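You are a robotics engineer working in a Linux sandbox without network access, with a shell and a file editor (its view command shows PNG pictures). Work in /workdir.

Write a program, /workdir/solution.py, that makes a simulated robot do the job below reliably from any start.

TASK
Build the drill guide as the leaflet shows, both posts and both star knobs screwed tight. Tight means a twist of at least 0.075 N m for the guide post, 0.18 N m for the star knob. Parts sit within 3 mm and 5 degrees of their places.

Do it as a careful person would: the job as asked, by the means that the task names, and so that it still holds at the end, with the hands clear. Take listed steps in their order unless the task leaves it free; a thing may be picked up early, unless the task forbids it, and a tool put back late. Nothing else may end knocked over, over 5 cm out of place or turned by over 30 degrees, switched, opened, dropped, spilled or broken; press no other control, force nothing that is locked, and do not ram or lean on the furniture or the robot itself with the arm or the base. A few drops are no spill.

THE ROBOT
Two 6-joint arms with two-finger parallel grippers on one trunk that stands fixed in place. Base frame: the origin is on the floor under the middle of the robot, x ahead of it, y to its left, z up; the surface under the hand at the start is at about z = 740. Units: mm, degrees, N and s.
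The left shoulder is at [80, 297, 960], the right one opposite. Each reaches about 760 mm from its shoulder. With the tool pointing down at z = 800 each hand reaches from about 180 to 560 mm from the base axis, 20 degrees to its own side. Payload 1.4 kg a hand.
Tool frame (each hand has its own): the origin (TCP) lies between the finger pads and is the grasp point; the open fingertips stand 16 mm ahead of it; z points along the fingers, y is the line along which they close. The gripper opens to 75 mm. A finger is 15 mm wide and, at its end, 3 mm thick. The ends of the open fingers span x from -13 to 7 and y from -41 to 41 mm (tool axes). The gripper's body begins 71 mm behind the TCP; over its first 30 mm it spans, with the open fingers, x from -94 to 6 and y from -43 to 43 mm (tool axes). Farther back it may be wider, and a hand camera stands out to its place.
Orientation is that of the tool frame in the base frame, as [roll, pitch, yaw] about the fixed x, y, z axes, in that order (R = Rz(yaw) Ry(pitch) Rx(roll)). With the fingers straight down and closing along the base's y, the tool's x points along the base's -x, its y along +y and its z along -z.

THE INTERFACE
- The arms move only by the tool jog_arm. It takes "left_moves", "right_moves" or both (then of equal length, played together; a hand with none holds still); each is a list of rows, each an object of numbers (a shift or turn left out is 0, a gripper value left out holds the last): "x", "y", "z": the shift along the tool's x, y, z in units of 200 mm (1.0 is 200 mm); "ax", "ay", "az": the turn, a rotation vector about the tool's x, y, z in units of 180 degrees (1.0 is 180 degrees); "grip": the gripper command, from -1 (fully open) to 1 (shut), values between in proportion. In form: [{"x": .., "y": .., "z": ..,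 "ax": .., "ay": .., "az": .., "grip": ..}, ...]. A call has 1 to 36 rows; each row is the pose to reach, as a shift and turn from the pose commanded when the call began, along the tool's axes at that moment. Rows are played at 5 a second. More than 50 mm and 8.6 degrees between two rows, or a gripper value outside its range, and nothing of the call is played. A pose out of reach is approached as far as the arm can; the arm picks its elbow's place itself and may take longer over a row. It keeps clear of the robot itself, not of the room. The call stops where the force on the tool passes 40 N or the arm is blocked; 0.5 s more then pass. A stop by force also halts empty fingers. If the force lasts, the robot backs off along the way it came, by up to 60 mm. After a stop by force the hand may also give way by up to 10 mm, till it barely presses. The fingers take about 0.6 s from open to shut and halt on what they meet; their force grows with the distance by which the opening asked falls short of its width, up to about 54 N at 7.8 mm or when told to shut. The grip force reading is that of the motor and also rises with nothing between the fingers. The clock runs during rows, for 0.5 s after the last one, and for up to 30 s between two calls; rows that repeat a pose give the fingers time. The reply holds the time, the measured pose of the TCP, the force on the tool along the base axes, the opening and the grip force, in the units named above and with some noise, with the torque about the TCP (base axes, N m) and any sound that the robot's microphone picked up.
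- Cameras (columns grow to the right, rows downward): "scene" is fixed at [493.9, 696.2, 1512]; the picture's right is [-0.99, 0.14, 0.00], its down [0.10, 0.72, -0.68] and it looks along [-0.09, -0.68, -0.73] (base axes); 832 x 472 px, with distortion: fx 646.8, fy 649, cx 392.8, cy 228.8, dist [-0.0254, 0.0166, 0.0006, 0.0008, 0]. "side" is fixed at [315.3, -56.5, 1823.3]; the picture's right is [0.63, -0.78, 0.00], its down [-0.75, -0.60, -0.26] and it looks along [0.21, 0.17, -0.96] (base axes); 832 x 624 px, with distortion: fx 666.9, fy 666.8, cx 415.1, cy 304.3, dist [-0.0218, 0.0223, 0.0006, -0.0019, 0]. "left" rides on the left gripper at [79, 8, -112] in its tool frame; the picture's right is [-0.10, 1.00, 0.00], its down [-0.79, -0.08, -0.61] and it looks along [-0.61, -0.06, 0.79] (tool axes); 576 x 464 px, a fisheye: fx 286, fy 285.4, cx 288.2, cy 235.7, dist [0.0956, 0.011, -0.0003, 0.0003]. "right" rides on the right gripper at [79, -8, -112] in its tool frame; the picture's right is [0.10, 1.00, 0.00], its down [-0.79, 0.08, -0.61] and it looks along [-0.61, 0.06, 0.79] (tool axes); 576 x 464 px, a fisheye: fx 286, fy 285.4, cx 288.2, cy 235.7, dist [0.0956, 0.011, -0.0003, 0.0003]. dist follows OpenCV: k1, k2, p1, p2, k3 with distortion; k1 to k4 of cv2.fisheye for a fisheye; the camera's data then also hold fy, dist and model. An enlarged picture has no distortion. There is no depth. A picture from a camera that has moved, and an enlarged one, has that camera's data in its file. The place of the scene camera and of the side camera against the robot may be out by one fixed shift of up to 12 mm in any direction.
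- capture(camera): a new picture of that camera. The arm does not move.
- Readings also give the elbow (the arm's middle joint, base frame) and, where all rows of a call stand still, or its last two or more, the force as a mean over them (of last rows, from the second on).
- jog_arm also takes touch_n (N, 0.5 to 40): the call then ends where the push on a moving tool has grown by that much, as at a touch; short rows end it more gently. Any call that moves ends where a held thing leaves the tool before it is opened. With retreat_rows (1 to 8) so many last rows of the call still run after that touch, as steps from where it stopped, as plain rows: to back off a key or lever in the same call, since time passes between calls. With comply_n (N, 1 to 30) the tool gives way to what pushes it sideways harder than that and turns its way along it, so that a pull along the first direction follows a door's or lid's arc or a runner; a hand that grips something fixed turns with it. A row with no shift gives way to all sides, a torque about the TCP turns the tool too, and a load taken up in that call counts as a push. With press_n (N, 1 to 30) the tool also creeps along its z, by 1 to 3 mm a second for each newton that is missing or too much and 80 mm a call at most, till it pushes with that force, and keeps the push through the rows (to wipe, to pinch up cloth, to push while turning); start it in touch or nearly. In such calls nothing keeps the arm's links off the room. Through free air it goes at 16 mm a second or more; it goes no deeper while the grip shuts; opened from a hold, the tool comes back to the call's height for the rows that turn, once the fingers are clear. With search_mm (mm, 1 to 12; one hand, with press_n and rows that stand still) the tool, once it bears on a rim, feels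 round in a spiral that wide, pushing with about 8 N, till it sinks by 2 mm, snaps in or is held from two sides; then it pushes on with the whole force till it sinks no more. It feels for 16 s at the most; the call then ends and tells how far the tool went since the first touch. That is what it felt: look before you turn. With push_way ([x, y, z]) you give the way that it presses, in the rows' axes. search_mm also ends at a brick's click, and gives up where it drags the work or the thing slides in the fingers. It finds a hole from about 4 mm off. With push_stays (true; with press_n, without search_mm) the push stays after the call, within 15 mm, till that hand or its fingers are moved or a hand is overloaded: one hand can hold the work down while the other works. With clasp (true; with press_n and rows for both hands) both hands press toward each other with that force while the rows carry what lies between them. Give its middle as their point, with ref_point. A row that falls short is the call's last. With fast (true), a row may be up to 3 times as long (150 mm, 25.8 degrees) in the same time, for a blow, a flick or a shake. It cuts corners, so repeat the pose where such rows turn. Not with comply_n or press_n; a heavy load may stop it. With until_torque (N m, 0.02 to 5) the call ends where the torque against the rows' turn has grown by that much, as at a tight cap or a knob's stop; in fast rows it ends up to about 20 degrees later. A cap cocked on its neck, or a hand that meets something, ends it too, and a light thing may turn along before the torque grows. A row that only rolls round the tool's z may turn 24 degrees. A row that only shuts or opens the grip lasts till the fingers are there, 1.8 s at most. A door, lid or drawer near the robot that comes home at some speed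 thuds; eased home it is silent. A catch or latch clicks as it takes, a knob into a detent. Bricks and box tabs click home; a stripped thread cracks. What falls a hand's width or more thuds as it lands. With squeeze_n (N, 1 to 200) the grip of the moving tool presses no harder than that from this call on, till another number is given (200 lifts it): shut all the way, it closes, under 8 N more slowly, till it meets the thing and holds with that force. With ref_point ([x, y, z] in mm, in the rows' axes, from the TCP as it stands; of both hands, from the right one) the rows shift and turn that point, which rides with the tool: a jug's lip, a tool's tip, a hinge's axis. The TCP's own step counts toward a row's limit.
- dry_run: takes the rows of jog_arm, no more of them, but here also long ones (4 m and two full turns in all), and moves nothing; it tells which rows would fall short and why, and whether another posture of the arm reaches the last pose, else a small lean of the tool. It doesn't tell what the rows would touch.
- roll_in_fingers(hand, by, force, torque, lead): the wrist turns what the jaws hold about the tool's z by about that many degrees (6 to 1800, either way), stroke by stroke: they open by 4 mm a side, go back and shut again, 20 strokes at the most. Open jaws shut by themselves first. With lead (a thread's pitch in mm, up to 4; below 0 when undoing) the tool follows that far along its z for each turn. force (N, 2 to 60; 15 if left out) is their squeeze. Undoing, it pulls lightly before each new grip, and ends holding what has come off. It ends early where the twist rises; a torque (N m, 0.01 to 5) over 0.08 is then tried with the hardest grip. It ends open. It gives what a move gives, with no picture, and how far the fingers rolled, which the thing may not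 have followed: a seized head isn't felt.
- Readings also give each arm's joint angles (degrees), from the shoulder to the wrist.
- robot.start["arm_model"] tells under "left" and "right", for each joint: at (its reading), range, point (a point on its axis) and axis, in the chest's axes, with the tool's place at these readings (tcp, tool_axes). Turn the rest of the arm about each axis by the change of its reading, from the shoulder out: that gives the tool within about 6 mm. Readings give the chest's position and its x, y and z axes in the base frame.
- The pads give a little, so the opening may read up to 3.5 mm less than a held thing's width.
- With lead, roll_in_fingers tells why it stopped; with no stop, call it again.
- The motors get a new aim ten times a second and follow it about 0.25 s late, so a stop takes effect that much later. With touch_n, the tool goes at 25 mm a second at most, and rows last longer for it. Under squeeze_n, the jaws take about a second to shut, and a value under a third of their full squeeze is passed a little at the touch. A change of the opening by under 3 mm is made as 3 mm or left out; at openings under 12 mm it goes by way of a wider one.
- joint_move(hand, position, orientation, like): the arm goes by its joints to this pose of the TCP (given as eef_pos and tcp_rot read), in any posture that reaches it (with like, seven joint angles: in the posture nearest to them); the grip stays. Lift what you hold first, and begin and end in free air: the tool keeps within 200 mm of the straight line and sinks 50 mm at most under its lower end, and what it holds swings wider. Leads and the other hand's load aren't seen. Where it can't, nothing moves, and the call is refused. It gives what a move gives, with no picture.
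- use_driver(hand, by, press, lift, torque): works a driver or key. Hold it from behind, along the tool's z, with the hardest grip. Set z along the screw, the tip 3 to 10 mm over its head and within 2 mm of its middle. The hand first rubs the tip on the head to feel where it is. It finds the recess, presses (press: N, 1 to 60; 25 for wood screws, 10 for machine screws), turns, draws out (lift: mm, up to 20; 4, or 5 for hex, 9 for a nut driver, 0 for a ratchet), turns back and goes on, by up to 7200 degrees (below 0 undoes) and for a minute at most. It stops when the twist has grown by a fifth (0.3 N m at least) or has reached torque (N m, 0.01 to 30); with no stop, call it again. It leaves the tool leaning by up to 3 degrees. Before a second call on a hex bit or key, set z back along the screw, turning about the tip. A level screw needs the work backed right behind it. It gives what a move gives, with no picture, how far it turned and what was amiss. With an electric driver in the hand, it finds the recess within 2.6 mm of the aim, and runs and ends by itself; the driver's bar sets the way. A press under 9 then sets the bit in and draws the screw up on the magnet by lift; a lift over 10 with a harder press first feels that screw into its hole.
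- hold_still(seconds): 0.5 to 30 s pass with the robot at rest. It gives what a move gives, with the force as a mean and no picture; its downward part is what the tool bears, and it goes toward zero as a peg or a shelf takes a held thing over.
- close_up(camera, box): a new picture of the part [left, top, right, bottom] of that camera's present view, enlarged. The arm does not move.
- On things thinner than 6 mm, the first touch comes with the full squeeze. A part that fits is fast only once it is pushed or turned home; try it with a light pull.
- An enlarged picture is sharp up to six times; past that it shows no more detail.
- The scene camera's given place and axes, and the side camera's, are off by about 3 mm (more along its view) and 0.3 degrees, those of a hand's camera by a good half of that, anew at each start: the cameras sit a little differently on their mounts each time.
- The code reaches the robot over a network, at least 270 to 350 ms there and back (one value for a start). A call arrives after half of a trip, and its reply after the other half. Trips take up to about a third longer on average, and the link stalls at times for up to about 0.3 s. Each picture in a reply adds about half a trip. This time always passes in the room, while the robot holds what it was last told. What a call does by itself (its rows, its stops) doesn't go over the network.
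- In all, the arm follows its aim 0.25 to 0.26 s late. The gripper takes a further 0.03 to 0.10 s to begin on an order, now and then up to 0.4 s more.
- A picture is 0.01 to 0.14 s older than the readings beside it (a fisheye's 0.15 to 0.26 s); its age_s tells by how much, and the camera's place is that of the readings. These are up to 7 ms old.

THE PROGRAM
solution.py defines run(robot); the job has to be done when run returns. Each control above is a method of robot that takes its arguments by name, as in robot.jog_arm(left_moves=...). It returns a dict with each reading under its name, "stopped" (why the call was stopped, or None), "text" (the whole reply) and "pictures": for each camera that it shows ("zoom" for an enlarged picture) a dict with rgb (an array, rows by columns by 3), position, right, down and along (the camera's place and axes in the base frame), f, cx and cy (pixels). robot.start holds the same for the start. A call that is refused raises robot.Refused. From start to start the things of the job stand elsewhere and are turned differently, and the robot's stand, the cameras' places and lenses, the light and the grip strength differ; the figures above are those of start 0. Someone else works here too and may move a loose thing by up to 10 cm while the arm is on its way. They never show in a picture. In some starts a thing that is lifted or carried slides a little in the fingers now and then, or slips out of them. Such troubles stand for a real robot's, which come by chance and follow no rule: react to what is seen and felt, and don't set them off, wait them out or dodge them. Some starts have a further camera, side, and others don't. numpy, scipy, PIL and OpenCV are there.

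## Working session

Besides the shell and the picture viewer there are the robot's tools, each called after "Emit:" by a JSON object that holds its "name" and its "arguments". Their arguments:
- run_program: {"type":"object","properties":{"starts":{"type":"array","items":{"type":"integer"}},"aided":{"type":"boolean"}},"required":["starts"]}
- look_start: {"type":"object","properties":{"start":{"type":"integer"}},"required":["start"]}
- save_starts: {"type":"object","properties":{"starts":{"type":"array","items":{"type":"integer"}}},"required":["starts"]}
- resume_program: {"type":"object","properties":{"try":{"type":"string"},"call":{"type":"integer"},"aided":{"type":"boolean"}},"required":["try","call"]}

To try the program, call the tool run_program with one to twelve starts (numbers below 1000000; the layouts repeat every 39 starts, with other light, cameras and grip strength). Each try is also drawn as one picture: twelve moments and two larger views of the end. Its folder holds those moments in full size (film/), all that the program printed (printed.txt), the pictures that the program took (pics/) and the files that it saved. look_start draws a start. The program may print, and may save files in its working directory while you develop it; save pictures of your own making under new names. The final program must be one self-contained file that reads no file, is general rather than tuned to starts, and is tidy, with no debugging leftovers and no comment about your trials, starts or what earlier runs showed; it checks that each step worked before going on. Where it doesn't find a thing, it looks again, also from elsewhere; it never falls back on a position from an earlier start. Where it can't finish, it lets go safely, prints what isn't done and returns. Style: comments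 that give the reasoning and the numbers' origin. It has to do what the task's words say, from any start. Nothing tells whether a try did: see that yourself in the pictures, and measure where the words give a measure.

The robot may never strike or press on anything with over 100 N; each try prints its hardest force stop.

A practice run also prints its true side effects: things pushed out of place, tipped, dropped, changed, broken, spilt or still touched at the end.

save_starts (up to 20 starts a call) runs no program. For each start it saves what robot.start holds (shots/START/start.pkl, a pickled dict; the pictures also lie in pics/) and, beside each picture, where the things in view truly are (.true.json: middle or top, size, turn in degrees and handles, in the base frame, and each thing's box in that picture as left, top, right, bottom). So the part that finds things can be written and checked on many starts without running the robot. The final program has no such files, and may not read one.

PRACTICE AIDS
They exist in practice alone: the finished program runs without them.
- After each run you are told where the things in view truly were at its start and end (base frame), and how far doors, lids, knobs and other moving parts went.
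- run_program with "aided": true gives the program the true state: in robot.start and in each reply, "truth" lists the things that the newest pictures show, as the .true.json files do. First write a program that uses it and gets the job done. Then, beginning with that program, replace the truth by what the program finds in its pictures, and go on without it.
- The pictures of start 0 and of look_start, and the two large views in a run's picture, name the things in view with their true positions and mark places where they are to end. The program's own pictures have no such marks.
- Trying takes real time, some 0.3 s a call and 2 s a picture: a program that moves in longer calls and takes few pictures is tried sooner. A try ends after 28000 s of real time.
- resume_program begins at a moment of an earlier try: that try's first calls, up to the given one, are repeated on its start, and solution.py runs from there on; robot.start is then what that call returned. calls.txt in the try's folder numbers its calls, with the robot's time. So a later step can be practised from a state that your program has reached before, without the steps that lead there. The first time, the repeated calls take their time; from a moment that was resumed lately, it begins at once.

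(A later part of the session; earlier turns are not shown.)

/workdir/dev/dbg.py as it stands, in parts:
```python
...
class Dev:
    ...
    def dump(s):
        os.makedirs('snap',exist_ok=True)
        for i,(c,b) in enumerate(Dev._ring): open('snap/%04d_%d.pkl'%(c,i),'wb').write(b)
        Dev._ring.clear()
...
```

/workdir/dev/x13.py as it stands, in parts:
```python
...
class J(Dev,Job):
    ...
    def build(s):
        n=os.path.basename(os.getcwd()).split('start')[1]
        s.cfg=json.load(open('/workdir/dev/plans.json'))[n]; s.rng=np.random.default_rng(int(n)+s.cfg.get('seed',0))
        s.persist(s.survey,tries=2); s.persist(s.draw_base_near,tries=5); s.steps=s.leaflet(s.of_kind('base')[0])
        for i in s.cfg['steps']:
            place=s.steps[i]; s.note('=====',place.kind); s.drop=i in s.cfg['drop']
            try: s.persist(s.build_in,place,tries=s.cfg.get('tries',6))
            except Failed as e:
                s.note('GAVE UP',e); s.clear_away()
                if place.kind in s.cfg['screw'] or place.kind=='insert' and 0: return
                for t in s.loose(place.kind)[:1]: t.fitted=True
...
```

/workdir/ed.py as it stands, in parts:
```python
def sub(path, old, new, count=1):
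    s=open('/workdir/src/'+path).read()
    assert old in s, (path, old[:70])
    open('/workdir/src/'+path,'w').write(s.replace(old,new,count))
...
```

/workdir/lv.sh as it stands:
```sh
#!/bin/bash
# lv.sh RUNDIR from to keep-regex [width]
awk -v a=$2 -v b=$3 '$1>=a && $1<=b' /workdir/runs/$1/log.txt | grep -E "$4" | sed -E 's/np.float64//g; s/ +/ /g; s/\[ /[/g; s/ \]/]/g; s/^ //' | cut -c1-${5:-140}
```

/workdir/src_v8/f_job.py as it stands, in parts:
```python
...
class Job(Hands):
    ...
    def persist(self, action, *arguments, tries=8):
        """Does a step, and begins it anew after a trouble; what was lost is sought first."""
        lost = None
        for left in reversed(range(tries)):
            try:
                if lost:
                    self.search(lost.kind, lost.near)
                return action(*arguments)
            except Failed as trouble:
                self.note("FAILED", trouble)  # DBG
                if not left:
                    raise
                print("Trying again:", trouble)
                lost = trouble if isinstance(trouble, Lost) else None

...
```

```bash
cd /workdir; cat > /tmp/e5.py <<'EOF'
from ed import *
sub('f_job.py','''    except Failed as trouble:
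        print("Stopped:", trouble)
''','''    except Exception as trouble:    # whatever went wrong, the hands are to let go safely
        print("Stopped:", trouble)
''')
EOF
PYTHONPATH=. python3 /tmp/e5.py; ./build.sh; cp stub.py solution.py; python3 - <<'EOF'
import json
json.dump({str(n):dict(steps=list(range(2,12)),drop=[4+n%2,6+n//2%2,8,9,10+n%2],screw=['post'],tries=6) for n in range(56,66)},open('dev/plans.json','w'))
EOF
sed -i "s/if place.kind in s.cfg\['screw'\] or place.kind=='insert' and 0: return/if place.kind in s.cfg['screw'] or place.kind in ('yoke',): return/" dev/x13.py; cat solution.py
```

```text
import sys; sys.path.insert(0,'/workdir/dev')
from x13 import run
```

Emit:
{"name": "run_program", "arguments": {"starts": [56,57,58,59,60,61,62,63,64,65], "aided": true}}

```text
start 56: the program ran to its end; ended at 1747 s after 949 calls; force stops 0; side effects: none; picture: runs/036_start56/film.png
truly, at the start (base frame, mm): drill guide base middle [413.0, -12.0, 753.0], turned -99.0 degrees; centre insert middle [556.0, 14.0, 752.0], turned -74.0 degrees; drill bush middle [667.0, 129.0, 770.0], turned -83.0 degrees; spring seat middle [449.0, 220.0, 747.0], turned -106.0 degrees; return spring middle [544.0, 133.0, 767.0], turned -74.0 degrees; spring seat middle [556.0, 183.0, 747.0], turned -57.0 degrees; return spring middle [317.0, 238.0, 767.0], turned -107.0 degrees; chuck carriage middle [559.0, -245.0, 806.0], turned -90.0 degrees; top yoke middle [433.0, -201.0, 748.0], turned -71.0 degrees; guide post middle [652.0, 253.0, 836.0], turned 7.0 degrees; star knob middle [313.0, -355.0, 750.0], turned 3.0 degrees; guide post middle [660.0, 189.0, 836.0], turned 7.0 degrees; star knob middle [444.0, -400.0, 750.0],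 turned 18.0 degrees; post rack middle [660.0, 189.0, 757.0], turned -83.0 degrees; carriage rest middle [559.0, -245.0, 776.0], turned -90.0 degrees
truly, at the end (base frame, mm): drill guide base middle [360.0, 1.0, 753.0], turned -88.0 degrees; centre insert middle [556.0, 14.0, 752.0], turned -74.0 degrees; drill bush middle [666.0, 129.0, 770.0], turned -83.0 degrees; spring seat middle [363.0, -60.0, 773.0], turned -92.0 degrees; return spring middle [362.0, -59.0, 807.0], turned -92.0 degrees; spring seat middle [357.0, 61.0, 773.0], turned -20.0 degrees; return spring middle [357.0, 61.0, 807.0], turned -113.0 degrees; chuck carriage middle [384.0, 1.0, 796.0], turned -93.0 degrees; top yoke middle [361.0, 1.0, 914.0], turned -88.0 degrees; guide post middle [363.0, -59.0, 843.0], turned -38.0 degrees; star knob middle [363.0, -59.0, 938.0], turned 73.0 degrees; guide post middle [358.0, 61.0, 843.0], turned -38.0 degrees; star knob middle [358.0, 61.0, 938.0], turned -82.0 degrees; carriage rest middle [558.0, -245.0, 776.0], turned -90.0 degrees
Trying again: the seat was dropped
Trying again: the spring was dropped
Trying again: the spring is no longer where it was
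Trying again: the spring is no longer where it was
Trying again: the spring is no longer where it was
Trying again: the spring is no longer where it was
Trying again: the carriage is not in its place
Trying again: the carriage is nowhere to be seen
Trying again: the carriage is nowhere to be seen
Trying again: the carriage is nowhere to be seen
Trying again: the carriage is nowhere to be seen
Trying again: the yoke was dropped
Trying again: things have moved round the knob
Trying again: the knob was dropped
Trying again: the knob is no longer where it was
Trying again: the knob is no longer where it was

start 57: the program ran to its end; ended at 1310 s after 670 calls; force stops 0; side effects: none; picture: runs/036_start57/film.png
truly, at the start (base frame, mm): drill guide base middle [437.0, -29.0, 753.0], turned -72.0 degrees; centre insert middle [388.0, 121.0, 752.0], turned -80.0 degrees; drill bush middle [619.0, 59.0, 770.0], turned -73.0 degrees; spring seat middle [501.0, 173.0, 747.0], turned -91.0 degrees; return spring middle [398.0, 214.0, 767.0], turned -96.0 degrees; spring seat middle [518.0, 285.0, 747.0], turned -75.0 degrees; return spring middle [439.0, 211.0, 767.0], turned -61.0 degrees; chuck carriage middle [577.0, -248.0, 806.0], turned -110.0 degrees; top yoke middle [420.0, -258.0, 748.0], turned -97.0 degrees; guide post middle [583.0, 178.0, 836.0], turned 17.0 degrees; star knob middle [342.0, -371.0, 750.0], turned -1.0 degrees; guide post middle [602.0, 116.0, 836.0], turned 17.0 degrees; star knob middle [397.0, -408.0, 750.0], turned -16.0 degrees; post rack middle [602.0, 116.0, 757.0], turned -73.0 degrees; carriage rest middle [577.0, -248.0, 776.0], turned -110.0 degrees
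truly, at the end (base frame, mm): drill guide base middle [360.0, -18.0, 753.0], turned -91.0 degrees; centre insert middle [388.0, 121.0, 752.0], turned -80.0 degrees; drill bush middle [619.0, 59.0, 770.0], turned -73.0 degrees; spring seat middle [368.0, 85.0, 747.0], turned -120.0 degrees; return spring middle [361.0, 41.0, 793.0], turned -103.0 degrees; spring seat middle [358.0, -78.0, 773.0], turned -157.0 degrees; return spring middle [358.0, -79.0, 807.0], turned -104.0 degrees; chuck carriage middle [360.0, -18.0, 837.0], turned 89.0 degrees; top yoke middle [360.0, -18.0, 914.0], turned -91.0 degrees; guide post middle [359.0, -78.0, 843.0], turned -1.0 degrees; star knob middle [359.0, -78.0, 938.0], turned 69.0 degrees; guide post middle [361.0, 42.0, 843.0], turned 10.0 degrees; star knob middle [361.0, 42.0, 938.0], turned 132.0 degrees; carriage rest middle [574.0, -248.0, 776.0], turned -110.0 degrees
Trying again: the seat is not in its place
Trying again: the seat can't be brought to its place from where it seems to be
Trying again: the seat can't be brought to its place from where it seems to be
Trying again: the seat can't be brought to its place from where it seems to be
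Trying again: the seat can't be brought to its place from where it seems to be
Trying again: the spring was dropped
Trying again: the carriage is not in its place
Trying again: the yoke was dropped
Trying again: the knob was dropped

start 58: the program ran to its end; ended at 1716 s after 867 calls; force stops 0; side effects: none; picture: runs/036_start58/film.png
truly, at the start (base frame, mm): drill guide base middle [487.0, -37.0, 753.0], turned -60.0 degrees; centre insert middle [378.0, 129.0, 752.0], turned -92.0 degrees; drill bush middle [578.0, 136.0, 770.0], turned -92.0 degrees; spring seat middle [360.0, 69.0, 747.0], turned -104.0 degrees; return spring middle [497.0, 117.0, 767.0], turned -80.0 degrees; spring seat middle [495.0, 288.0, 747.0], turned -80.0 degrees; return spring middle [413.0, 222.0, 767.0], turned -126.0 degrees; chuck carriage middle [650.0, -201.0, 806.0], turned -94.0 degrees; top yoke middle [521.0, -255.0, 748.0], turned -46.0 degrees; guide post middle [583.0, 261.0, 836.0], turned -2.0 degrees; star knob middle [350.0, -252.0, 750.0], turned -30.0 degrees; guide post middle [581.0, 196.0, 836.0], turned -2.0 degrees; star knob middle [410.0, -358.0, 750.0], turned -1.0 degrees
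truly, at the end (base frame, mm): drill guide base middle [360.0, -62.0, 753.0], turned -89.0 degrees; centre insert middle [378.0, 129.0, 752.0], turned -92.0 degrees; drill bush middle [578.0, 136.0, 770.0], turned -92.0 degrees; spring seat middle [359.0, -2.0, 773.0], turned -136.0 degrees; return spring middle [347.0, 90.0, 749.0], turned -97.0 degrees; spring seat middle [360.0, -122.0, 773.0], turned -138.0 degrees; return spring middle [361.0, -123.0, 807.0], turned -169.0 degrees; chuck carriage middle [360.0, -62.0, 837.0], turned 91.0 degrees; top yoke middle [360.0, -62.0, 914.0], turned -89.0 degrees; guide post middle [359.0, -2.0, 843.0], turned -29.0 degrees; star knob middle [129.0, -200.0, 750.0], turned 136.0 degrees; guide post middle [360.0, -122.0, 843.0], turned -40.0 degrees; star knob middle [360.0, -121.0, 938.0], turned 41.0 degrees; post rack middle [581.0, 196.0, 757.0], turned -92.0 degrees
Trying again: the seat was dropped
Trying again: the spring is not in its place
Trying again: the spring is no longer where it was
Trying again: the spring is no longer where it was
Trying again: things have moved round the spring
Trying again: things have moved round the spring
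Trying again: the carriage was dropped
Trying again: the yoke was dropped
Trying again: the knob is not in its place
Trying again: the knob is nowhere to be seen
Trying again: the knob is nowhere to be seen
Trying again: the knob is nowhere to be seen
Trying again: the knob is nowhere to be seen
Trying again: the knob can't be brought to its place from where it seems to be

start 59: the program ran to its end; ended at 1411 s after 786 calls; force stops 0; side effects: none; picture: runs/036_start59/film.png
truly, at the start (base frame, mm): drill guide base middle [435.0, -35.0, 753.0], turned -116.0 degrees; centre insert middle [433.0, 145.0, 752.0], turned -74.0 degrees; drill bush middle [642.0, 174.0, 770.0], turned -63.0 degrees; spring seat middle [501.0, 211.0, 747.0], turned -83.0 degrees; return spring middle [408.0, 221.0, 767.0], turned -114.0 degrees; spring seat middle [491.0, 302.0, 747.0], turned -92.0 degrees; return spring middle [439.0, 263.0, 767.0], turned -84.0 degrees; chuck carriage middle [665.0, -181.0, 806.0], turned -85.0 degrees; top yoke middle [365.0, -252.0, 748.0], turned -59.0 degrees; guide post middle [585.0, 285.0, 836.0], turned 27.0 degrees; star knob middle [503.0, -271.0, 750.0], turned -1.0 degrees; guide post middle [615.0, 227.0, 836.0], turned 27.0 degrees; star knob middle [540.0, -341.0, 750.0], turned -6.0 degrees
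truly, at the end (base frame, mm): drill guide base middle [358.0, 3.0, 753.0], turned -93.0 degrees; centre insert middle [433.0, 145.0, 752.0], turned -74.0 degrees; drill bush middle [642.0, 174.0, 770.0], turned -63.0 degrees; spring seat middle [355.0, -56.0, 773.0], turned -109.0 degrees; return spring middle [355.0, -56.0, 807.0], turned 178.0 degrees; spring seat middle [361.0, 63.0, 773.0], turned 83.0 degrees; return spring middle [398.0, 131.0, 749.0], turned -130.0 degrees; chuck carriage middle [625.0, -196.0, 791.0], turned -85.0 degrees; top yoke middle [359.0, 4.0, 914.0], turned -93.0 degrees; guide post middle [355.0, -57.0, 843.0], turned -44.0 degrees; star knob middle [355.0, -57.0, 938.0], turned 7.0 degrees; guide post middle [362.0, 63.0, 843.0], turned 7.0 degrees; star knob middle [362.0, 63.0, 938.0], turned -171.0 degrees; post rack middle [615.0, 227.0, 757.0], turned -63.0 degrees
Trying again: the seat was dropped
Trying again: the spring is not in its place
Trying again: the spring can't be brought to its place from where it seems to be
Trying again: the spring can't be brought to its place from where it seems to be
Trying again: the spring can't be brought to its place from where it seems to be
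Trying again: the spring can't be brought to its place from where it seems to be
Trying again: the carriage was dropped
Trying again: the carriage is nowhere to be seen
Trying again: the carriage is nowhere to be seen
Trying again: the carriage is nowhere to be seen
Trying again: the carriage is nowhere to be seen
Trying again: the yoke was dropped
Trying again: the knob was dropped
Trying again: the knob would not go in

start 60: the program ran to its end; ended at 1207 s after 663 calls; force stops 0; side effects: none; picture: runs/036_start60/film.png
truly, at the start (base frame, mm): drill guide base middle [410.0, 61.0, 753.0], turned -101.0 degrees; centre insert middle [496.0, 247.0, 752.0], turned -84.0 degrees; drill bush middle [608.0, 260.0, 770.0], turned -79.0 degrees; spring seat middle [508.0, 305.0, 747.0], turned -74.0 degrees; return spring middle [379.0, 343.0, 767.0], turned -74.0 degrees; spring seat middle [443.0, 256.0, 747.0], turned -93.0 degrees; return spring middle [393.0, 243.0, 767.0], turned -100.0 degrees; chuck carriage middle [583.0, -122.0, 806.0], turned -120.0 degrees; top yoke middle [391.0, -155.0, 748.0], turned -113.0 degrees; guide post middle [584.0, 382.0, 836.0], turned 11.0 degrees; star knob middle [451.0, -312.0, 750.0], turned -18.0 degrees; guide post middle [596.0, 319.0, 836.0], turned 11.0 degrees; star knob middle [503.0, -280.0, 750.0], turned -1.0 degrees; post rack middle [596.0, 319.0, 757.0], turned -79.0 degrees; carriage rest middle [583.0, -122.0, 776.0], turned -120.0 degrees
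truly, at the end (base frame, mm): drill guide base middle [343.0, 22.0, 753.0], turned -89.0 degrees; centre insert middle [496.0, 247.0, 752.0], turned -84.0 degrees; drill bush middle [608.0, 260.0, 770.0], turned -79.0 degrees; spring seat middle [341.0, 82.0, 773.0], turned -36.0 degrees; return spring middle [342.0, 82.0, 807.0], turned -130.0 degrees; spring seat middle [345.0, -38.0, 773.0], turned -5.0 degrees; return spring middle [345.0, -38.0, 807.0], turned -115.0 degrees; chuck carriage middle [343.0, 22.0, 839.0], turned -88.0 degrees; top yoke middle [345.0, -40.0, 848.0], turned -162.0 degrees; guide post middle [345.0, -38.0, 843.0], turned -48.0 degrees; star knob middle [451.0, -312.0, 750.0], turned -18.0 degrees; guide post middle [342.0, 82.0, 843.0], turned -39.0 degrees; star knob middle [503.0, -280.0, 750.0], turned -1.0 degrees; post rack middle [596.0, 319.0, 757.0], turned -79.0 degrees
Trying again: things have moved round the post
Trying again: the seat was dropped
Trying again: the spring was dropped
Trying again: the carriage was dropped
Trying again: the yoke is not in its place
Trying again: the yoke is nowhere to be seen
Trying again: the yoke is nowhere to be seen
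Trying again: the yoke is nowhere to be seen
Trying again: the yoke is nowhere to be seen

start 61: the program ran to its end; ended at 1427 s after 744 calls; force stops 0; side effects: none; picture: runs/036_start61/film.png
truly, at the start (base frame, mm): drill guide base middle [424.0, -39.0, 753.0], turned -72.0 degrees; centre insert middle [399.0, 145.0, 752.0], turned -71.0 degrees; drill bush middle [592.0, 42.0, 770.0], turned -123.0 degrees; spring seat middle [440.0, 223.0, 747.0], turned -57.0 degrees; return spring middle [346.0, 227.0, 767.0], turned -102.0 degrees; spring seat middle [460.0, 277.0, 747.0], turned -98.0 degrees; return spring middle [558.0, 278.0, 767.0], turned -56.0 degrees; chuck carriage middle [610.0, -255.0, 806.0], turned -125.0 degrees; top yoke middle [456.0, -254.0, 748.0], turned -90.0 degrees; guide post middle [660.0, 147.0, 836.0], turned -33.0 degrees; star knob middle [330.0, -249.0, 750.0], turned -35.0 degrees; guide post middle [624.0, 92.0, 836.0], turned -33.0 degrees; star knob middle [388.0, -316.0, 750.0], turned -8.0 degrees; post rack middle [624.0, 92.0, 757.0], turned -123.0 degrees; carriage rest middle [610.0, -255.0, 776.0], turned -125.0 degrees
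truly, at the end (base frame, mm): drill guide base middle [353.0, 1.0, 753.0], turned -87.0 degrees; centre insert middle [399.0, 145.0, 752.0], turned -71.0 degrees; drill bush middle [591.0, 42.0, 770.0], turned -123.0 degrees; spring seat middle [356.0, -58.0, 773.0], turned -78.0 degrees; return spring middle [356.0, -58.0, 807.0], turned -112.0 degrees; spring seat middle [350.0, 61.0, 773.0], turned -114.0 degrees; return spring middle [346.0, -10.0, 761.0], turned -99.0 degrees; chuck carriage middle [403.0, -41.0, 768.0], turned -102.0 degrees; top yoke middle [354.0, 1.0, 914.0], turned -87.0 degrees; guide post middle [350.0, 61.0, 843.0], turned -64.0 degrees; star knob middle [357.0, -59.0, 938.0], turned 3.0 degrees; guide post middle [357.0, -59.0, 843.0], turned -67.0 degrees; star knob middle [350.0, 61.0, 938.0], turned 44.0 degrees; carriage rest middle [608.0, -255.0, 776.0], turned -125.0 degrees
Trying again: the seat was dropped
Trying again: the spring is not in its place
Trying again: the spring is no longer where it was
Trying again: the spring can't be brought to its place from where it seems to be
Trying again: the spring can't be brought to its place from where it seems to be
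Trying again: things have moved round the spring
Trying again: the spring is no longer where it was
Trying again: things have moved round the spring
Trying again: the spring can't be brought to its place from where it seems to be
Trying again: the spring is no longer where it was
Trying again: the spring is no longer where it was
Trying again: the carriage was dropped
Trying again: the right hand met something
Trying again: the carriage is no longer where it was
Trying again: the carriage is no longer where it was
Trying again: the right hand met something
Trying again: the yoke was dropped
Trying again: the knob was dropped

start 62: the program ran to its end; ended at 1726 s after 894 calls; force stops 0; side effects: none; picture: runs/036_start62/film.png
truly, at the start (base frame, mm): drill guide base middle [414.0, 24.0, 753.0], turned -66.0 degrees; centre insert middle [447.0, 198.0, 752.0], turned -88.0 degrees; drill bush middle [604.0, 113.0, 770.0], turned -103.0 degrees; spring seat middle [510.0, 231.0, 747.0], turned -87.0 degrees; return spring middle [340.0, 213.0, 767.0], turned -91.0 degrees; spring seat middle [418.0, 347.0, 747.0], turned -110.0 degrees; return spring middle [390.0, 231.0, 767.0], turned -95.0 degrees; chuck carriage middle [577.0, -68.0, 806.0], turned -96.0 degrees; top yoke middle [410.0, -199.0, 748.0], turned -83.0 degrees; guide post middle [631.0, 235.0, 836.0], turned -13.0 degrees; star knob middle [310.0, -316.0, 750.0], turned -5.0 degrees; guide post middle [617.0, 172.0, 836.0], turned -13.0 degrees; star knob middle [511.0, -273.0, 750.0], turned 1.0 degrees; post rack middle [617.0, 171.0, 757.0], turned -103.0 degrees; carriage rest middle [577.0, -68.0, 776.0], turned -96.0 degrees
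truly, at the end (base frame, mm): drill guide base middle [352.0, -6.0, 753.0], turned -85.0 degrees; centre insert middle [447.0, 198.0, 752.0], turned -88.0 degrees; drill bush middle [604.0, 113.0, 770.0], turned -103.0 degrees; spring seat middle [347.0, 53.0, 773.0], turned -122.0 degrees; return spring middle [375.0, 106.0, 749.0], turned 88.0 degrees; spring seat middle [357.0, -66.0, 773.0], turned -2.0 degrees; return spring middle [357.0, -66.0, 807.0], turned -149.0 degrees; chuck carriage middle [352.0, -6.0, 837.0], turned 95.0 degrees; top yoke middle [353.0, -6.0, 914.0], turned -85.0 degrees; guide post middle [358.0, -66.0, 843.0], turned -34.0 degrees; star knob middle [358.0, -66.0, 938.0], turned 46.0 degrees; guide post middle [347.0, 54.0, 843.0], turned -15.0 degrees; star knob middle [370.0, -102.0, 754.0], turned -19.0 degrees
Trying again: the seat was dropped
Trying again: the spring is not in its place
Trying again: the spring can't be brought to its place from where it seems to be
Trying again: the spring is no longer where it was
Trying again: the spring can't be brought to its place from where it seems to be
Trying again: the spring can't be brought to its place from where it seems to be
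Trying again: the carriage is not in its place
Trying again: the carriage is no longer where it was
Trying again: the carriage is no longer where it was
Trying again: the yoke was dropped
Trying again: the knob is not in its place
Trying again: the knob is nowhere to be seen
Trying again: the knob is nowhere to be seen
Trying again: the knob is no longer where it was
Trying again: the knob is nowhere to be seen
Trying again: the knob is nowhere to be seen

start 63: the program ran to its end; ended at 1420 s after 743 calls; force stops 0; side effects: none; picture: runs/036_start63/film.png
truly, at the start (base frame, mm): drill guide base middle [423.0, 88.0, 753.0], turned -78.0 degrees; centre insert middle [461.0, 227.0, 752.0], turned -121.0 degrees; drill bush middle [613.0, 194.0, 770.0], turned -92.0 degrees; spring seat middle [378.0, 228.0, 747.0], turned -63.0 degrees; return spring middle [298.0, 227.0, 767.0], turned -100.0 degrees; spring seat middle [503.0, 386.0, 747.0], turned -79.0 degrees; return spring middle [433.0, 312.0, 767.0], turned -67.0 degrees; chuck carriage middle [577.0, -98.0, 806.0], turned -110.0 degrees; top yoke middle [361.0, -126.0, 748.0], turned -57.0 degrees; guide post middle [617.0, 319.0, 836.0], turned -2.0 degrees; star knob middle [351.0, -264.0, 750.0], turned -3.0 degrees; guide post middle [615.0, 254.0, 836.0], turned -2.0 degrees; star knob middle [557.0, -293.0, 750.0], turned 13.0 degrees; post rack middle [615.0, 254.0, 757.0], turned -92.0 degrees; carriage rest middle [577.0, -98.0, 776.0], turned -110.0 degrees
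truly, at the end (base frame, mm): drill guide base middle [362.0, 61.0, 753.0], turned -90.0 degrees; centre insert middle [461.0, 227.0, 752.0], turned -121.0 degrees; drill bush middle [613.0, 194.0, 770.0], turned -92.0 degrees; spring seat middle [362.0, 1.0, 773.0], turned -82.0 degrees; return spring middle [422.0, -404.0, 749.0], turned 25.0 degrees; spring seat middle [361.0, 121.0, 773.0], turned -119.0 degrees; return spring middle [363.0, 1.0, 807.0], turned -129.0 degrees; chuck carriage middle [362.0, 61.0, 837.0], turned 90.0 degrees; top yoke middle [362.0, 62.0, 914.0], turned -90.0 degrees; guide post middle [362.0, 1.0, 843.0], turned -50.0 degrees; star knob middle [361.0, 121.0, 938.0], turned 30.0 degrees; guide post middle [361.0, 121.0, 843.0], turned -29.0 degrees; star knob middle [362.0, 2.0, 938.0], turned 70.0 degrees; post rack middle [615.0, 254.0, 757.0], turned -92.0 degrees
Trying again: the seat was dropped
Trying again: the seat slipped out of the fingers
Trying again: the spring is not in its place
Trying again: the spring can't be brought to its place from where it seems to be
Trying again: the spring can't be brought to its place from where it seems to be
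Trying again: the spring can't be brought to its place from where it seems to be
Trying again: the spring is no longer where it was
Trying again: the carriage was dropped
Trying again: the yoke was dropped
Trying again: the knob was dropped

start 64: the program ran to its end; ended at 1651 s after 829 calls; force stops 0; side effects: none; picture: runs/036_start64/film.png
truly, at the start (base frame, mm): drill guide base middle [412.0, -19.0, 753.0], turned -111.0 degrees; centre insert middle [466.0, 126.0, 752.0], turned -91.0 degrees; drill bush middle [638.0, 44.0, 770.0], turned -73.0 degrees; spring seat middle [473.0, 182.0, 747.0], turned -97.0 degrees; return spring middle [522.0, 124.0, 767.0], turned -105.0 degrees; spring seat middle [455.0, 239.0, 747.0], turned -93.0 degrees; return spring middle [400.0, 188.0, 767.0], turned -112.0 degrees; chuck carriage middle [636.0, -186.0, 806.0], turned -84.0 degrees; top yoke middle [357.0, -255.0, 748.0], turned -115.0 degrees; guide post middle [602.0, 164.0, 836.0], turned 17.0 degrees; star knob middle [561.0, -288.0, 750.0], turned 34.0 degrees; guide post middle [621.0, 101.0, 836.0], turned 17.0 degrees; star knob middle [367.0, -402.0, 750.0], turned 6.0 degrees; carriage rest middle [636.0, -186.0, 776.0], turned -84.0 degrees; post rack middle [621.0, 101.0, 757.0], turned -73.0 degrees
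truly, at the end (base frame, mm): drill guide base middle [361.0, 2.0, 753.0], turned -90.0 degrees; centre insert middle [466.0, 126.0, 752.0], turned -91.0 degrees; drill bush middle [638.0, 44.0, 770.0], turned -73.0 degrees; spring seat middle [473.0, 182.0, 747.0], turned -97.0 degrees; return spring middle [360.0, 61.0, 793.0], turned -104.0 degrees; spring seat middle [399.0, -8.0, 760.0], turned -138.0 degrees; return spring middle [361.0, -58.0, 793.0], turned -145.0 degrees; chuck carriage middle [361.0, 2.0, 825.0], turned -90.0 degrees; top yoke middle [361.0, 1.0, 914.0], turned -90.0 degrees; guide post middle [360.0, -58.0, 843.0], turned -20.0 degrees; star knob middle [360.0, -58.0, 938.0], turned 50.0 degrees; guide post middle [361.0, 62.0, 843.0], turned -10.0 degrees; star knob middle [279.0, -119.0, 753.0], turned -15.0 degrees; carriage rest middle [620.0, -190.0, 776.0], turned -84.0 degrees
Trying again: the seat is not in its place
Trying again: no free way for the right hand
Trying again: no free way for the right hand
Trying again: no free way for the right hand
Trying again: no free way for the right hand
Trying again: no free way for the right hand
Trying again: no free way for the right hand
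Trying again: no free way for the right hand
Trying again: no free way for the right hand
Trying again: no free way for the right hand
Trying again: the spring was dropped
Trying again: the carriage was dropped
Trying again: the carriage is not in its place
Trying again: no free way for the left hand
Trying again: no free way for the left hand
Trying again: no free way for the left hand
Trying again: the yoke slipped out of the fingers
Trying again: the yoke was dropped
Trying again: the knob is not in its place
Trying again: the knob is no longer where it was
Trying again: the knob can't be brought to its place from where it seems to be
Trying again: the knob is nowhere to be seen
Trying again: the knob can't be brought to its place from where it seems to be
Trying again: the knob can't be brought to its place from where it seems to be
Trying again: the knob is nowhere to be seen

start 65: the program ran to its end; ended at 1465 s after 752 calls; force stops 0; side effects: none; picture: runs/036_start65/film.png
truly, at the start (base frame, mm): drill guide base middle [466.0, -15.0, 753.0], turned -76.0 degrees; centre insert middle [433.0, 129.0, 752.0], turned -60.0 degrees; drill bush middle [689.0, 87.0, 770.0], turned -63.0 degrees; spring seat middle [409.0, 196.0, 747.0], turned -75.0 degrees; return spring middle [498.0, 113.0, 767.0], turned -97.0 degrees; spring seat middle [517.0, 277.0, 747.0], turned -125.0 degrees; return spring middle [442.0, 250.0, 767.0], turned -79.0 degrees; chuck carriage middle [656.0, -186.0, 806.0], turned -60.0 degrees; top yoke middle [486.0, -255.0, 748.0], turned -105.0 degrees; guide post middle [631.0, 198.0, 836.0], turned 27.0 degrees; star knob middle [395.0, -263.0, 750.0], turned 22.0 degrees; guide post middle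 [661.0, 140.0, 836.0], turned 27.0 degrees; star knob middle [529.0, -379.0, 750.0], turned 34.0 degrees; carriage rest middle [656.0, -186.0, 776.0], turned -60.0 degrees
truly, at the end (base frame, mm): drill guide base middle [362.0, 0.0, 753.0], turned -88.0 degrees; centre insert middle [433.0, 129.0, 752.0], turned -60.0 degrees; drill bush middle [689.0, 87.0, 770.0], turned -62.0 degrees; spring seat middle [364.0, -60.0, 773.0], turned -94.0 degrees; return spring middle [364.0, -60.0, 807.0], turned -151.0 degrees; spring seat middle [360.0, 61.0, 773.0], turned -160.0 degrees; return spring middle [361.0, 61.0, 807.0], turned 150.0 degrees; chuck carriage middle [362.0, 1.0, 839.0], turned -88.0 degrees; top yoke middle [362.0, 1.0, 914.0], turned 92.0 degrees; guide post middle [364.0, -60.0, 843.0], turned -8.0 degrees; star knob middle [364.0, -60.0, 938.0], turned 62.0 degrees; guide post middle [360.0, 60.0, 843.0], turned 1.0 degrees; star knob middle [380.0, 35.0, 763.0], turned 32.0 degrees
Trying again: the base slipped out of the fingers
Trying again: the seat was dropped
Trying again: the spring was dropped
Trying again: the carriage was dropped
Trying again: things have moved round the yoke
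Trying again: the yoke was dropped
Trying again: the knob is not in its place
Trying again: the knob can't be brought to its place from where it seems to be
Trying again: the knob can't be brought to its place from where it seems to be
Trying again: the knob can't be brought to its place from where it seems to be
Trying again: the knob is nowhere to be seen
```

```bash
cd /workdir; for f in $(grep -l "slipped out" runs/0[23]*/log.txt); do awk -v f=${f:5:11} '/lifted/{lift=$2; lc=$1} /travel/{tr=$0} /STOP/{st=$0} /FAILED.*slipped out/{print f, $5, "calls after lift", $1-lc, "t", $2-lift, "|", substr(tr,11,52), "|", substr(st,22,70)}' $f; done | tr -s ' ' | cut -c1-170
```

```text
026_start2/ the calls after lift 2 t 4 | travel left 1 1 [451.56 -34.08 807.62] [24.4 20.09] | _arm stopped in row 6 (left hand): the held thing left the tool; the c
029_start4/ bush calls after lift 1 t 3 | travel left 1 10 [351.76 28.44 827.63] 18 | _arm stopped in row 6 (left hand): the held thing left the tool; the c
030_start10 carriage calls after lift 1 t 4 | travel right 2 14 [ 356.02 -3.83 1012.77] 18 | _arm stopped in row 11 (right hand): the held thing left the tool; the
030_start13 post calls after lift 1 t 4 | travel left 2 15 [356.09 -94.48 911.32] 18 | _arm stopped in row 8 (left hand): the held thing left the tool; the c
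030_start4/ base calls after lift 1 t 2 | travel left 1 6 [358.59 21.3 799.57] 18 | _arm stopped in row 5 (left hand): the held thing left the tool; the c
031_start22 post calls after lift 1 t 3 | travel left 2 15 [323.64 391.72 792.02] 18 | _arm stopped in row 4 (left hand): the held thing left the tool; the c
031_start31 base calls after lift 1 t 3 | travel right 1 3 [358.19 -20.85 800.04] 18 | _arm stopped in row 4 (right hand): the held thing left the tool; the 
032_start35 base calls after lift 1 t 4 | travel left 1 4 [358.78 20.91 800.02] 18 | _arm stopped in row 5 (left hand): the held thing left the tool; the c
032_start35 insert calls after lift 18 t 30 | travel left 1 6 [505.32 180.23 820.6 ] 18 | _arm stopped in row 4 (left hand): the held thing left the tool; the c
033_start43 post calls after lift 132 t 217 | travel right 1 7 [407.05 -82.06 841.28] 18 | _arm stopped in row 5 (right hand): the held thing left the tool; the 
034_start43 post calls after lift 1 t 3 | travel left 2 12 [286.05 305.56 789.88] 18 | _arm stopped in row 4 (left hand): the held thing left the tool; the c
036_start63 seat calls after lift 1 t 7 | travel left 2 13 [353.97 119.84 967.97] 18 | _arm stopped in row 23 (left hand): the held thing left the tool; the 
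036_start63 spring calls after lift 1 t 3 | travel right 2 20 [358.35 103.72 994.35] 18 | _arm stopped in row 5 (right hand): the held thing left the tool; the 
036_start64 yoke calls after lift 17 t 42 | travel right 1 10 [ 357.23 -257.78 810.05] 18 | _arm stopped in row 6 (right hand): the held thing left the tool; the 
036_start65 base calls after lift 43 t 55 | travel right 1 9 [464.59 -12.67 816.96] 18 | _arm stopped in row 6 (right hand): the held thing left the tool; the 
```

```bash
cd /workdir; for s in 56 57 58 59 60 61 62 63 64 65; do echo "== $s"; awk '/INJECT|slipped out/{k=$5; if($3=="FAILED")k=$5; on=1; n=0; printf "\n%s %s:", $1, k} /=====/{on=0} on&&/believed/&&$3==k&&!/lifted/{b=$0} on&&/FAILED|GAVE/&&!/dropped|not in its/{n++; if(n<=1||/GAVE/){ sub(/^ *[0-9]+ +[0-9]+ +/,"",b); gsub(/foot [0-9.]+/,"",b); m=$0; sub(/.*(FAILED|GAVE UP) the /,"",m); printf "\n    %s %s <%s>", $1, b, substr(m,1,30)}}' runs/036_start$s/log.txt | tr -s ' ' | grep -B1 "<" | grep -v "^--" | cut -c1-170; done
```

```text
== 56
344 spring:
 351 spring believed [531.09 140.11 767.5 ] lean 0.0 true [527. 139. 767.] [740. 795.] 0 -74.0 <spring is no longer where it w>
455 carriage:
 501 spring believed [532.15 140.06 811.86] lean 2.4 true [527. 140. 812.] [785. 840.] 1 -74.0 <carriage is nowhere to be seen>
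 679 spring believed [532.15 140.06 811.86] lean 2.4 true [527. 140. 812.] [785. 840.] 1 -74.0 <carriage is nowhere to be seen>
== 57
275 seat:
 281 seat believed [368.9 85.58 742.77] lean 0.4 true [368. 85. 747.] [740. 754.] 0 -120.0 <seat can't be brought to its p>
 290 seat believed [368.9 85.58 742.77] lean 0.4 true [368. 85. 747.] [740. 754.] 0 -120.0 <seat can't be brought to its p>
== 58
351 spring:
 363 spring believed [361.41 4.32 767.5 ] lean 0.0 true [347. 90. 749.] [740. 759.] 90 -97.0 <spring is no longer where it w>
 390 spring believed [361.41 4.32 767.5 ] lean 0.0 true [347. 90. 749.] [740. 759.] 90 -97.0 <spring is no longer where it w>
== 59
378 spring:
 385 spring believed [401.47 130.51 744.23] lean 90.0 true [398. 131. 749.] [737. 762.] 90 -130.0 <spring can't be brought to its>
 401 spring believed [401.72 130.25 743.54] lean 89.6 true [398. 131. 749.] [737. 762.] 90 -130.0 <spring can't be brought to its>
416 carriage:
 454 spring believed [401.72 130.25 743.54] lean 89.6 true [398. 131. 749.] [737. 762.] 90 -130.0 <carriage is nowhere to be seen>
 616 spring believed [401.72 130.25 743.54] lean 89.6 true [398. 131. 749.] [737. 762.] 90 -130.0 <carriage is nowhere to be seen>
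712 knob:
 761 knob believed [ 401.07 -285.53 798.22] lean 89.2 true [ 400. -285. 798.] [779. 817.] 90 48.0 <knob would not go in>
== 60
497 yoke:
 532 carriage believed [ 578.49 -122.66 848.27] lean 1.4 true [ 575. -124. 845.] [791. 899.] 2 -119.0 <yoke is nowhere to be seen>
 661 carriage believed [ 578.49 -122.66 848.27] lean 1.4 true [ 575. -124. 845.] [791. 899.] 2 -119.0 <yoke is nowhere to be seen>
== 61
376 spring:
 391 spring believed [348.91 -6.15 760.25] lean 94.7 true [345. -10. 761.] [737. 785.] 63 -99.0 <spring is no longer where it w>
503 carriage:
 535 carriage believed [392.77 -29.18 770.37] lean 88.0 true [411. -44. 768.] [736. 800.] 90 -119.0 <right hand met something>
 609 carriage believed [389.93 -33.73 769.48] lean 91.6 true [408. -46. 768.] [743. 793.] 90 -114.0 <right hand met something>
== 62
376 spring:
 383 spring believed [379.31 105.7 743.64] lean 90.3 true [375. 106. 749.] [737. 762.] 90 88.0 <spring can't be brought to its>
 403 spring believed [379.31 106.39 743.42] lean 89.7 true [375. 106. 749.] [737. 762.] 90 88.0 <spring can't be brought to its>
415 carriage:
 451 carriage believed [389.27 -14.73 776.81] lean 96.3 true [412. -18. 768.] [737. 798.] 83 -92.0 <carriage is no longer where it>
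== 63
329 seat:
 329 seat believed [281.53 408.45 801.8 ] lean 90.0 true [280. 410. 799.] [786. 811.] 90 159.0 <seat slipped out of the finger>
435 spring:
 443 spring believed [271.02 174.04 742.35] lean 89.2 true [266. 178. 749.] [740. 759.] 90 -138.0 <spring can't be brought to its>
506 spring:
 506 spring believed [ 392.76 -412.97 786.27] lean 92.3 true [ 398. -407. 785.] [771. 799.] 91 24.0 <spring slipped out of the fing>
506 the:
 506 spring believed [ 392.76 -412.97 786.27] lean 92.3 true [ 398. -407. 785.] [771. 799.] 91 24.0 <spring slipped out of the fing>
== 64
240 seat:
 247 seat believed [399.79 -8.19 762.23] lean 163.6 true [398. -8. 760.] [748. 772.] 17 -138.0 <247 538 FAILED no free way f>
 247 seat believed [399.79 -8.19 762.23] lean 163.6 true [398. -8. 760.] [748. 772.] 17 -138.0 <247 538 GAVE UP no free way >
342 carriage:
 425 carriage believed [362.99 0.83 869.93] lean 0.1 true [360. 2. 867.] [815. 920.] 0 -90.0 <425 873 FAILED no free way f>
 425 carriage believed [362.99 0.83 869.93] lean 0.1 true [360. 2. 867.] [815. 920.] 0 -90.0 <425 873 GAVE UP no free way >
442 yoke:
 442 carriage believed [363.48 1.89 826.38] lean 0.1 true [361. 2. 825.] [773. 877.] 0 -90.0 <yoke slipped out of the finger>
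508 knob:
 574 knob believed [401.57 -15.77 749.9 ] lean 0.0 true [ 279. -119. 753.] [734. 771.] 90 -15.0 <knob is no longer where it was>
== 65
43 base:
 43 <base slipped out of the finger>
600 knob:
 613 knob believed [367.82 44. 751.9 ] lean 125.4 true [380. 35. 763.] [748. 779.] 162 32.0 <knob can't be brought to its p>
 750 knob believed [375.03 16.21 750.75] lean 178.6 true [380. 35. 763.] [748. 779.] 162 32.0 <knob can't be brought to its p>
```

```bash
cd /workdir; ./lv.sh 036_start64 240 248 'travel|believed|FAIL|plan|relay|viewp|GAVE' 130 | head -14; ./lv.sh 036_start64 405 426 'travel|believed|FAIL|plan|relay|viewp|GAVE|released' 130 | head -14;  ./lv.sh 036_start56 344 400 'fit [a-z]* spring|FAIL|plan|believed' 130 | head -32; sed -n '/^class Belief/,/^class Thing/p' src/b_vision.py
```

```text
243 520 FAILED the seat is not in its place
243 520 travel left 1 5 [400. 60. 1030.] 18
246 524 seat believed [399.79 -8.19 762.23] foot 768.9 lean 163.6 true [398. -8. 760.] [748. 772.] 17 -138.0
246 524 relay seat right -20.05 (80, -114, 7, 0) to [521.86 -433.25 752.91] 90
246 524 travel left 1 9 [330. 400. 1030.] 18
247 538 FAILED no free way for the right hand
247 538 relay seat right -20.05 (80, -114, 7, 0) to [521.86 -433.25 752.91] 90
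247 538 FAILED no free way for the right hand
247 538 relay seat right -20.05 (80, -114, 7, 0) to [521.86 -433.25 752.91] 90
247 538 FAILED no free way for the right hand
247 538 relay seat right -20.05 (80, -114, 7, 0) to [521.86 -433.25 752.91] 90
247 538 FAILED no free way for the right hand
247 538 relay seat right -20.05 (80, -114, 7, 0) to [521.86 -433.25 752.91] 90
247 538 FAILED no free way for the right hand
408 841 travel left 1 6 [290. 250. 1030.] 18
411 848 travel right 1 5 [360. -215. 1030.] 18
414 854 carriage believed [364.02 2.37 825.53] foot 773.5 lean 0.3 true [360. 2. 825.] [773. 877.] 0 -90.0
414 854 plan carriage left -1.64 (210, 20, None, 0)
414 854 travel right 1 5 [330. -400. 1030.] 18
415 860 travel left 1 9 [361.84 5.44 926.13] 18
422 868 carriage believed [363.61 1.86 826.37] foot 774.4 lean 0.1 true [360. 2. 825.] [773. 877.] 0 -90.0
425 873 carriage believed [362.99 0.83 869.93] foot 817.9 lean 0.1 true [360. 2. 867.] [815. 920.] 0 -90.0
425 873 FAILED no free way for the left hand
425 873 FAILED no free way for the left hand
425 873 FAILED no free way for the left hand
425 873 FAILED no free way for the left hand
425 873 GAVE UP no free way for the left hand
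425 873 travel left 1 1 [361.86 4.88 908.8] 18
344 701 FAILED the spring was dropped
346 703 fit left spring sup 0.35 n 46 sur 0.3 col 1.00 False
347 703 fit left spring sup 0.35 n 77 sur 1.8 col 1.00 False
347 703 fit left spring sup 0.72 n 77 sur 0.8 col 1.00 DOUBT4ok
348 703 fit left spring sup 0.70 n 67 sur 0.2 col 1.00 True
348 703 fit left spring sup 0.73 n 67 sur 1.4 col 1.00 True
348 703 fit left spring sup 0.51 n 78 sur 1.7 col 1.00 True
348 703 fit left spring sup 0.49 n 75 sur 0.7 col 1.00 True
348 703 fit left spring sup 0.70 n 67 sur 0.2 col 1.00 True
348 703 spring believed [531.09 140.11 767.5] foot 740.0 lean 0.0 true [527. 139. 767.] [740. 795.] 0 -74.0
348 703 plan spring left -0.93 (180, 20, None, 0)
350 710 fit left spring sup 0.55 n 73 sur 0.4 col 1.00 True
351 710 fit left spring sup 0.38 n 65 sur 1.2 col 1.00 False
351 710 fit left spring sup 0.34 n 65 sur 0.1 col 1.00 DOUBT6False
351 710 FAILED the spring is no longer where it was
353 714 fit left spring sup 0.22 n 47 sur 0.2 col 1.00 False
353 714 fit left spring sup 0.66 n 32 sur 1.6 col 1.00 True
354 714 fit left spring sup 0.71 n 77 sur 0.6 col 1.00 True
354 714 plan spring left -1.04 (180, 20, None, 0)
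356 721 fit left spring sup 0.51 n 73 sur 0.1 col 1.00 True
357 721 fit left spring sup 0.36 n 65 sur 0.4 col 1.00 False
357 721 fit left spring sup 0.44 n 68 sur 0.7 col 1.00 DOUBT6False
357 721 FAILED the spring is no longer where it was
359 725 fit left spring sup 0.45 n 47 sur 2.1 col 1.00 True
359 725 fit left spring sup 0.64 n 32 sur 1.0 col 1.00 True
359 725 plan spring left -1.08 (180, 20, None, 0)
361 731 fit left spring sup 0.52 n 73 sur 0.4 col 1.00 True
362 731 fit left spring sup 0.33 n 65 sur 0.1 col 1.00 False
362 731 fit left spring sup 0.38 n 65 sur 0.3 col 1.00 DOUBT6False
362 731 FAILED the spring is no longer where it was
364 735 fit left spring sup 0.38 n 47 sur 2.3 col 1.00 False
364 735 fit left spring sup 0.50 n 32 sur 1.0 col 1.00 True
class Belief:
    """The covariance of all estimates. Each owner keeps its own mean and takes corrections."""

    def __init__(self):
        self.cov = np.zeros((0, 0))
        self.rows = {}

    def reset(self, owner, sigma):
        """Gives the owner's estimate these errors, unrelated to any other. Sigma is a vector, or
        a matrix with one independent error in each column."""
        if owner not in self.rows:
            self.rows[owner] = slice(len(self.cov), len(self.cov) + len(sigma))
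            self.cov = np.pad(self.cov, (0, len(sigma)))
        rows = self.rows[owner]
        self.cov[rows] = self.cov[:, rows] = 0
        self.loosen(owner, sigma)

    def saved(self):
        return self.cov.copy(), dict(self.rows), [dict(vars(owner)) for owner in self.rows]

    def restore(self, saved):
        self.cov, self.rows, states = saved
        for owner, state in zip(self.rows, states):
            vars(owner).update(state)

    @contextlib.contextmanager
    def trial(self):
        """Whatever is learnt or added within this is forgotten again."""
        saved = self.saved()
        yield
        self.restore(saved)

    def forget(self, owner):
        gone = self.rows.pop(owner)
        self.cov = np.delete(np.delete(self.cov, gone, 0), gone, 1)
        size = gone.stop - gone.start
        for other, rows in self.rows.items():
            if rows.start > gone.start:
                self.rows[other] = slice(rows.start - size, rows.stop - size)

    def loosen(self, owner, sigma):
        rows = self.rows[owner]
        sigma = np.diag(sigma) if np.ndim(sigma) == 1 else sigma
        self.cov[rows, rows] += sigma @ sigma.T

    def correct(self, change):
        for owner, rows in self.rows.items():
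            if change[rows].any():
                owner.correct(change[rows])


class Frame:
    """An uncertain pose that rides on a parent: an arm, another frame, or the room (None)."""

    def __init__(self, belief, parent, local, sigma):
        self.belief = belief
        self.put(parent, local, sigma)

    def put(self, parent, local, sigma):
        self.parent, self.local = parent, local
        self.belief.reset(self, sigma)

    def correct(self, change):
        self.local = self.local @ step(change)

    @property
    def pose(self):
        return self.local if self.parent is None else self.parent.pose @ self.local

    def hand_over(self, parent):
        """From now on it rides on this parent; what is known of its place stays the same."""
        local = self.pose if parent is None else inv(parent.pose) @ self.pose
        change = np.eye(len(self.belief.cov))
        change[self.belief.rows[self]] = self.sway()
        if parent is not None:
            change[self.belief.rows[self]] -= adjoint(inv(local)) @ parent.sway()
        self.belief.cov = change @ self.belief.cov @ change.T
        self.parent, self.local = parent, local

    def sway(self):
        """How the frame moves, in its own axes, with each of the filter's unknowns."""
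        if self.parent is None:
            J = np.zeros((6, len(self.belief.cov)))
        else:
            J = adjoint(inv(self.local)) @ self.parent.sway()
        J[:, self.belief.rows[self]] += np.eye(6)
        return J


def spread(across, up, tilt, yaw):
    """The six errors of a frame, from mm and degrees."""
    return np.array([across, across, up, tilt * DEG, tilt * DEG, yaw * DEG])


class Thing(Frame):
```

```bash
cd /workdir; L() { ls $1* | tail -1; }; python3 mont.py 4 330 $(L runs/036_start56/ov/0351) $(L runs/036_start56/ov/0362) $(L runs/036_start58/ov/0363) $(L runs/036_start64/ov/0246) $(L runs/036_start65/ov/0613) $(L runs/036_start61/ov/0391) $(L runs/036_start61/ov/0525) $(L runs/036_start64/ov/0574) && echo ok; sed -n '/^class Fit/,$p' src/b_vision.py | grep -n "def keep" -A16
```

```text
ok
142:    def keep(self):
143-        cov = self.belief.cov - self.gained
144-        self.belief.cov = (cov + cov.T) / 2ls: cannot access 'runs/036_start61/ov/0525*': No such file or directory
ls: cannot access 'runs/036_start64/ov/0574*': No such file or directory
```

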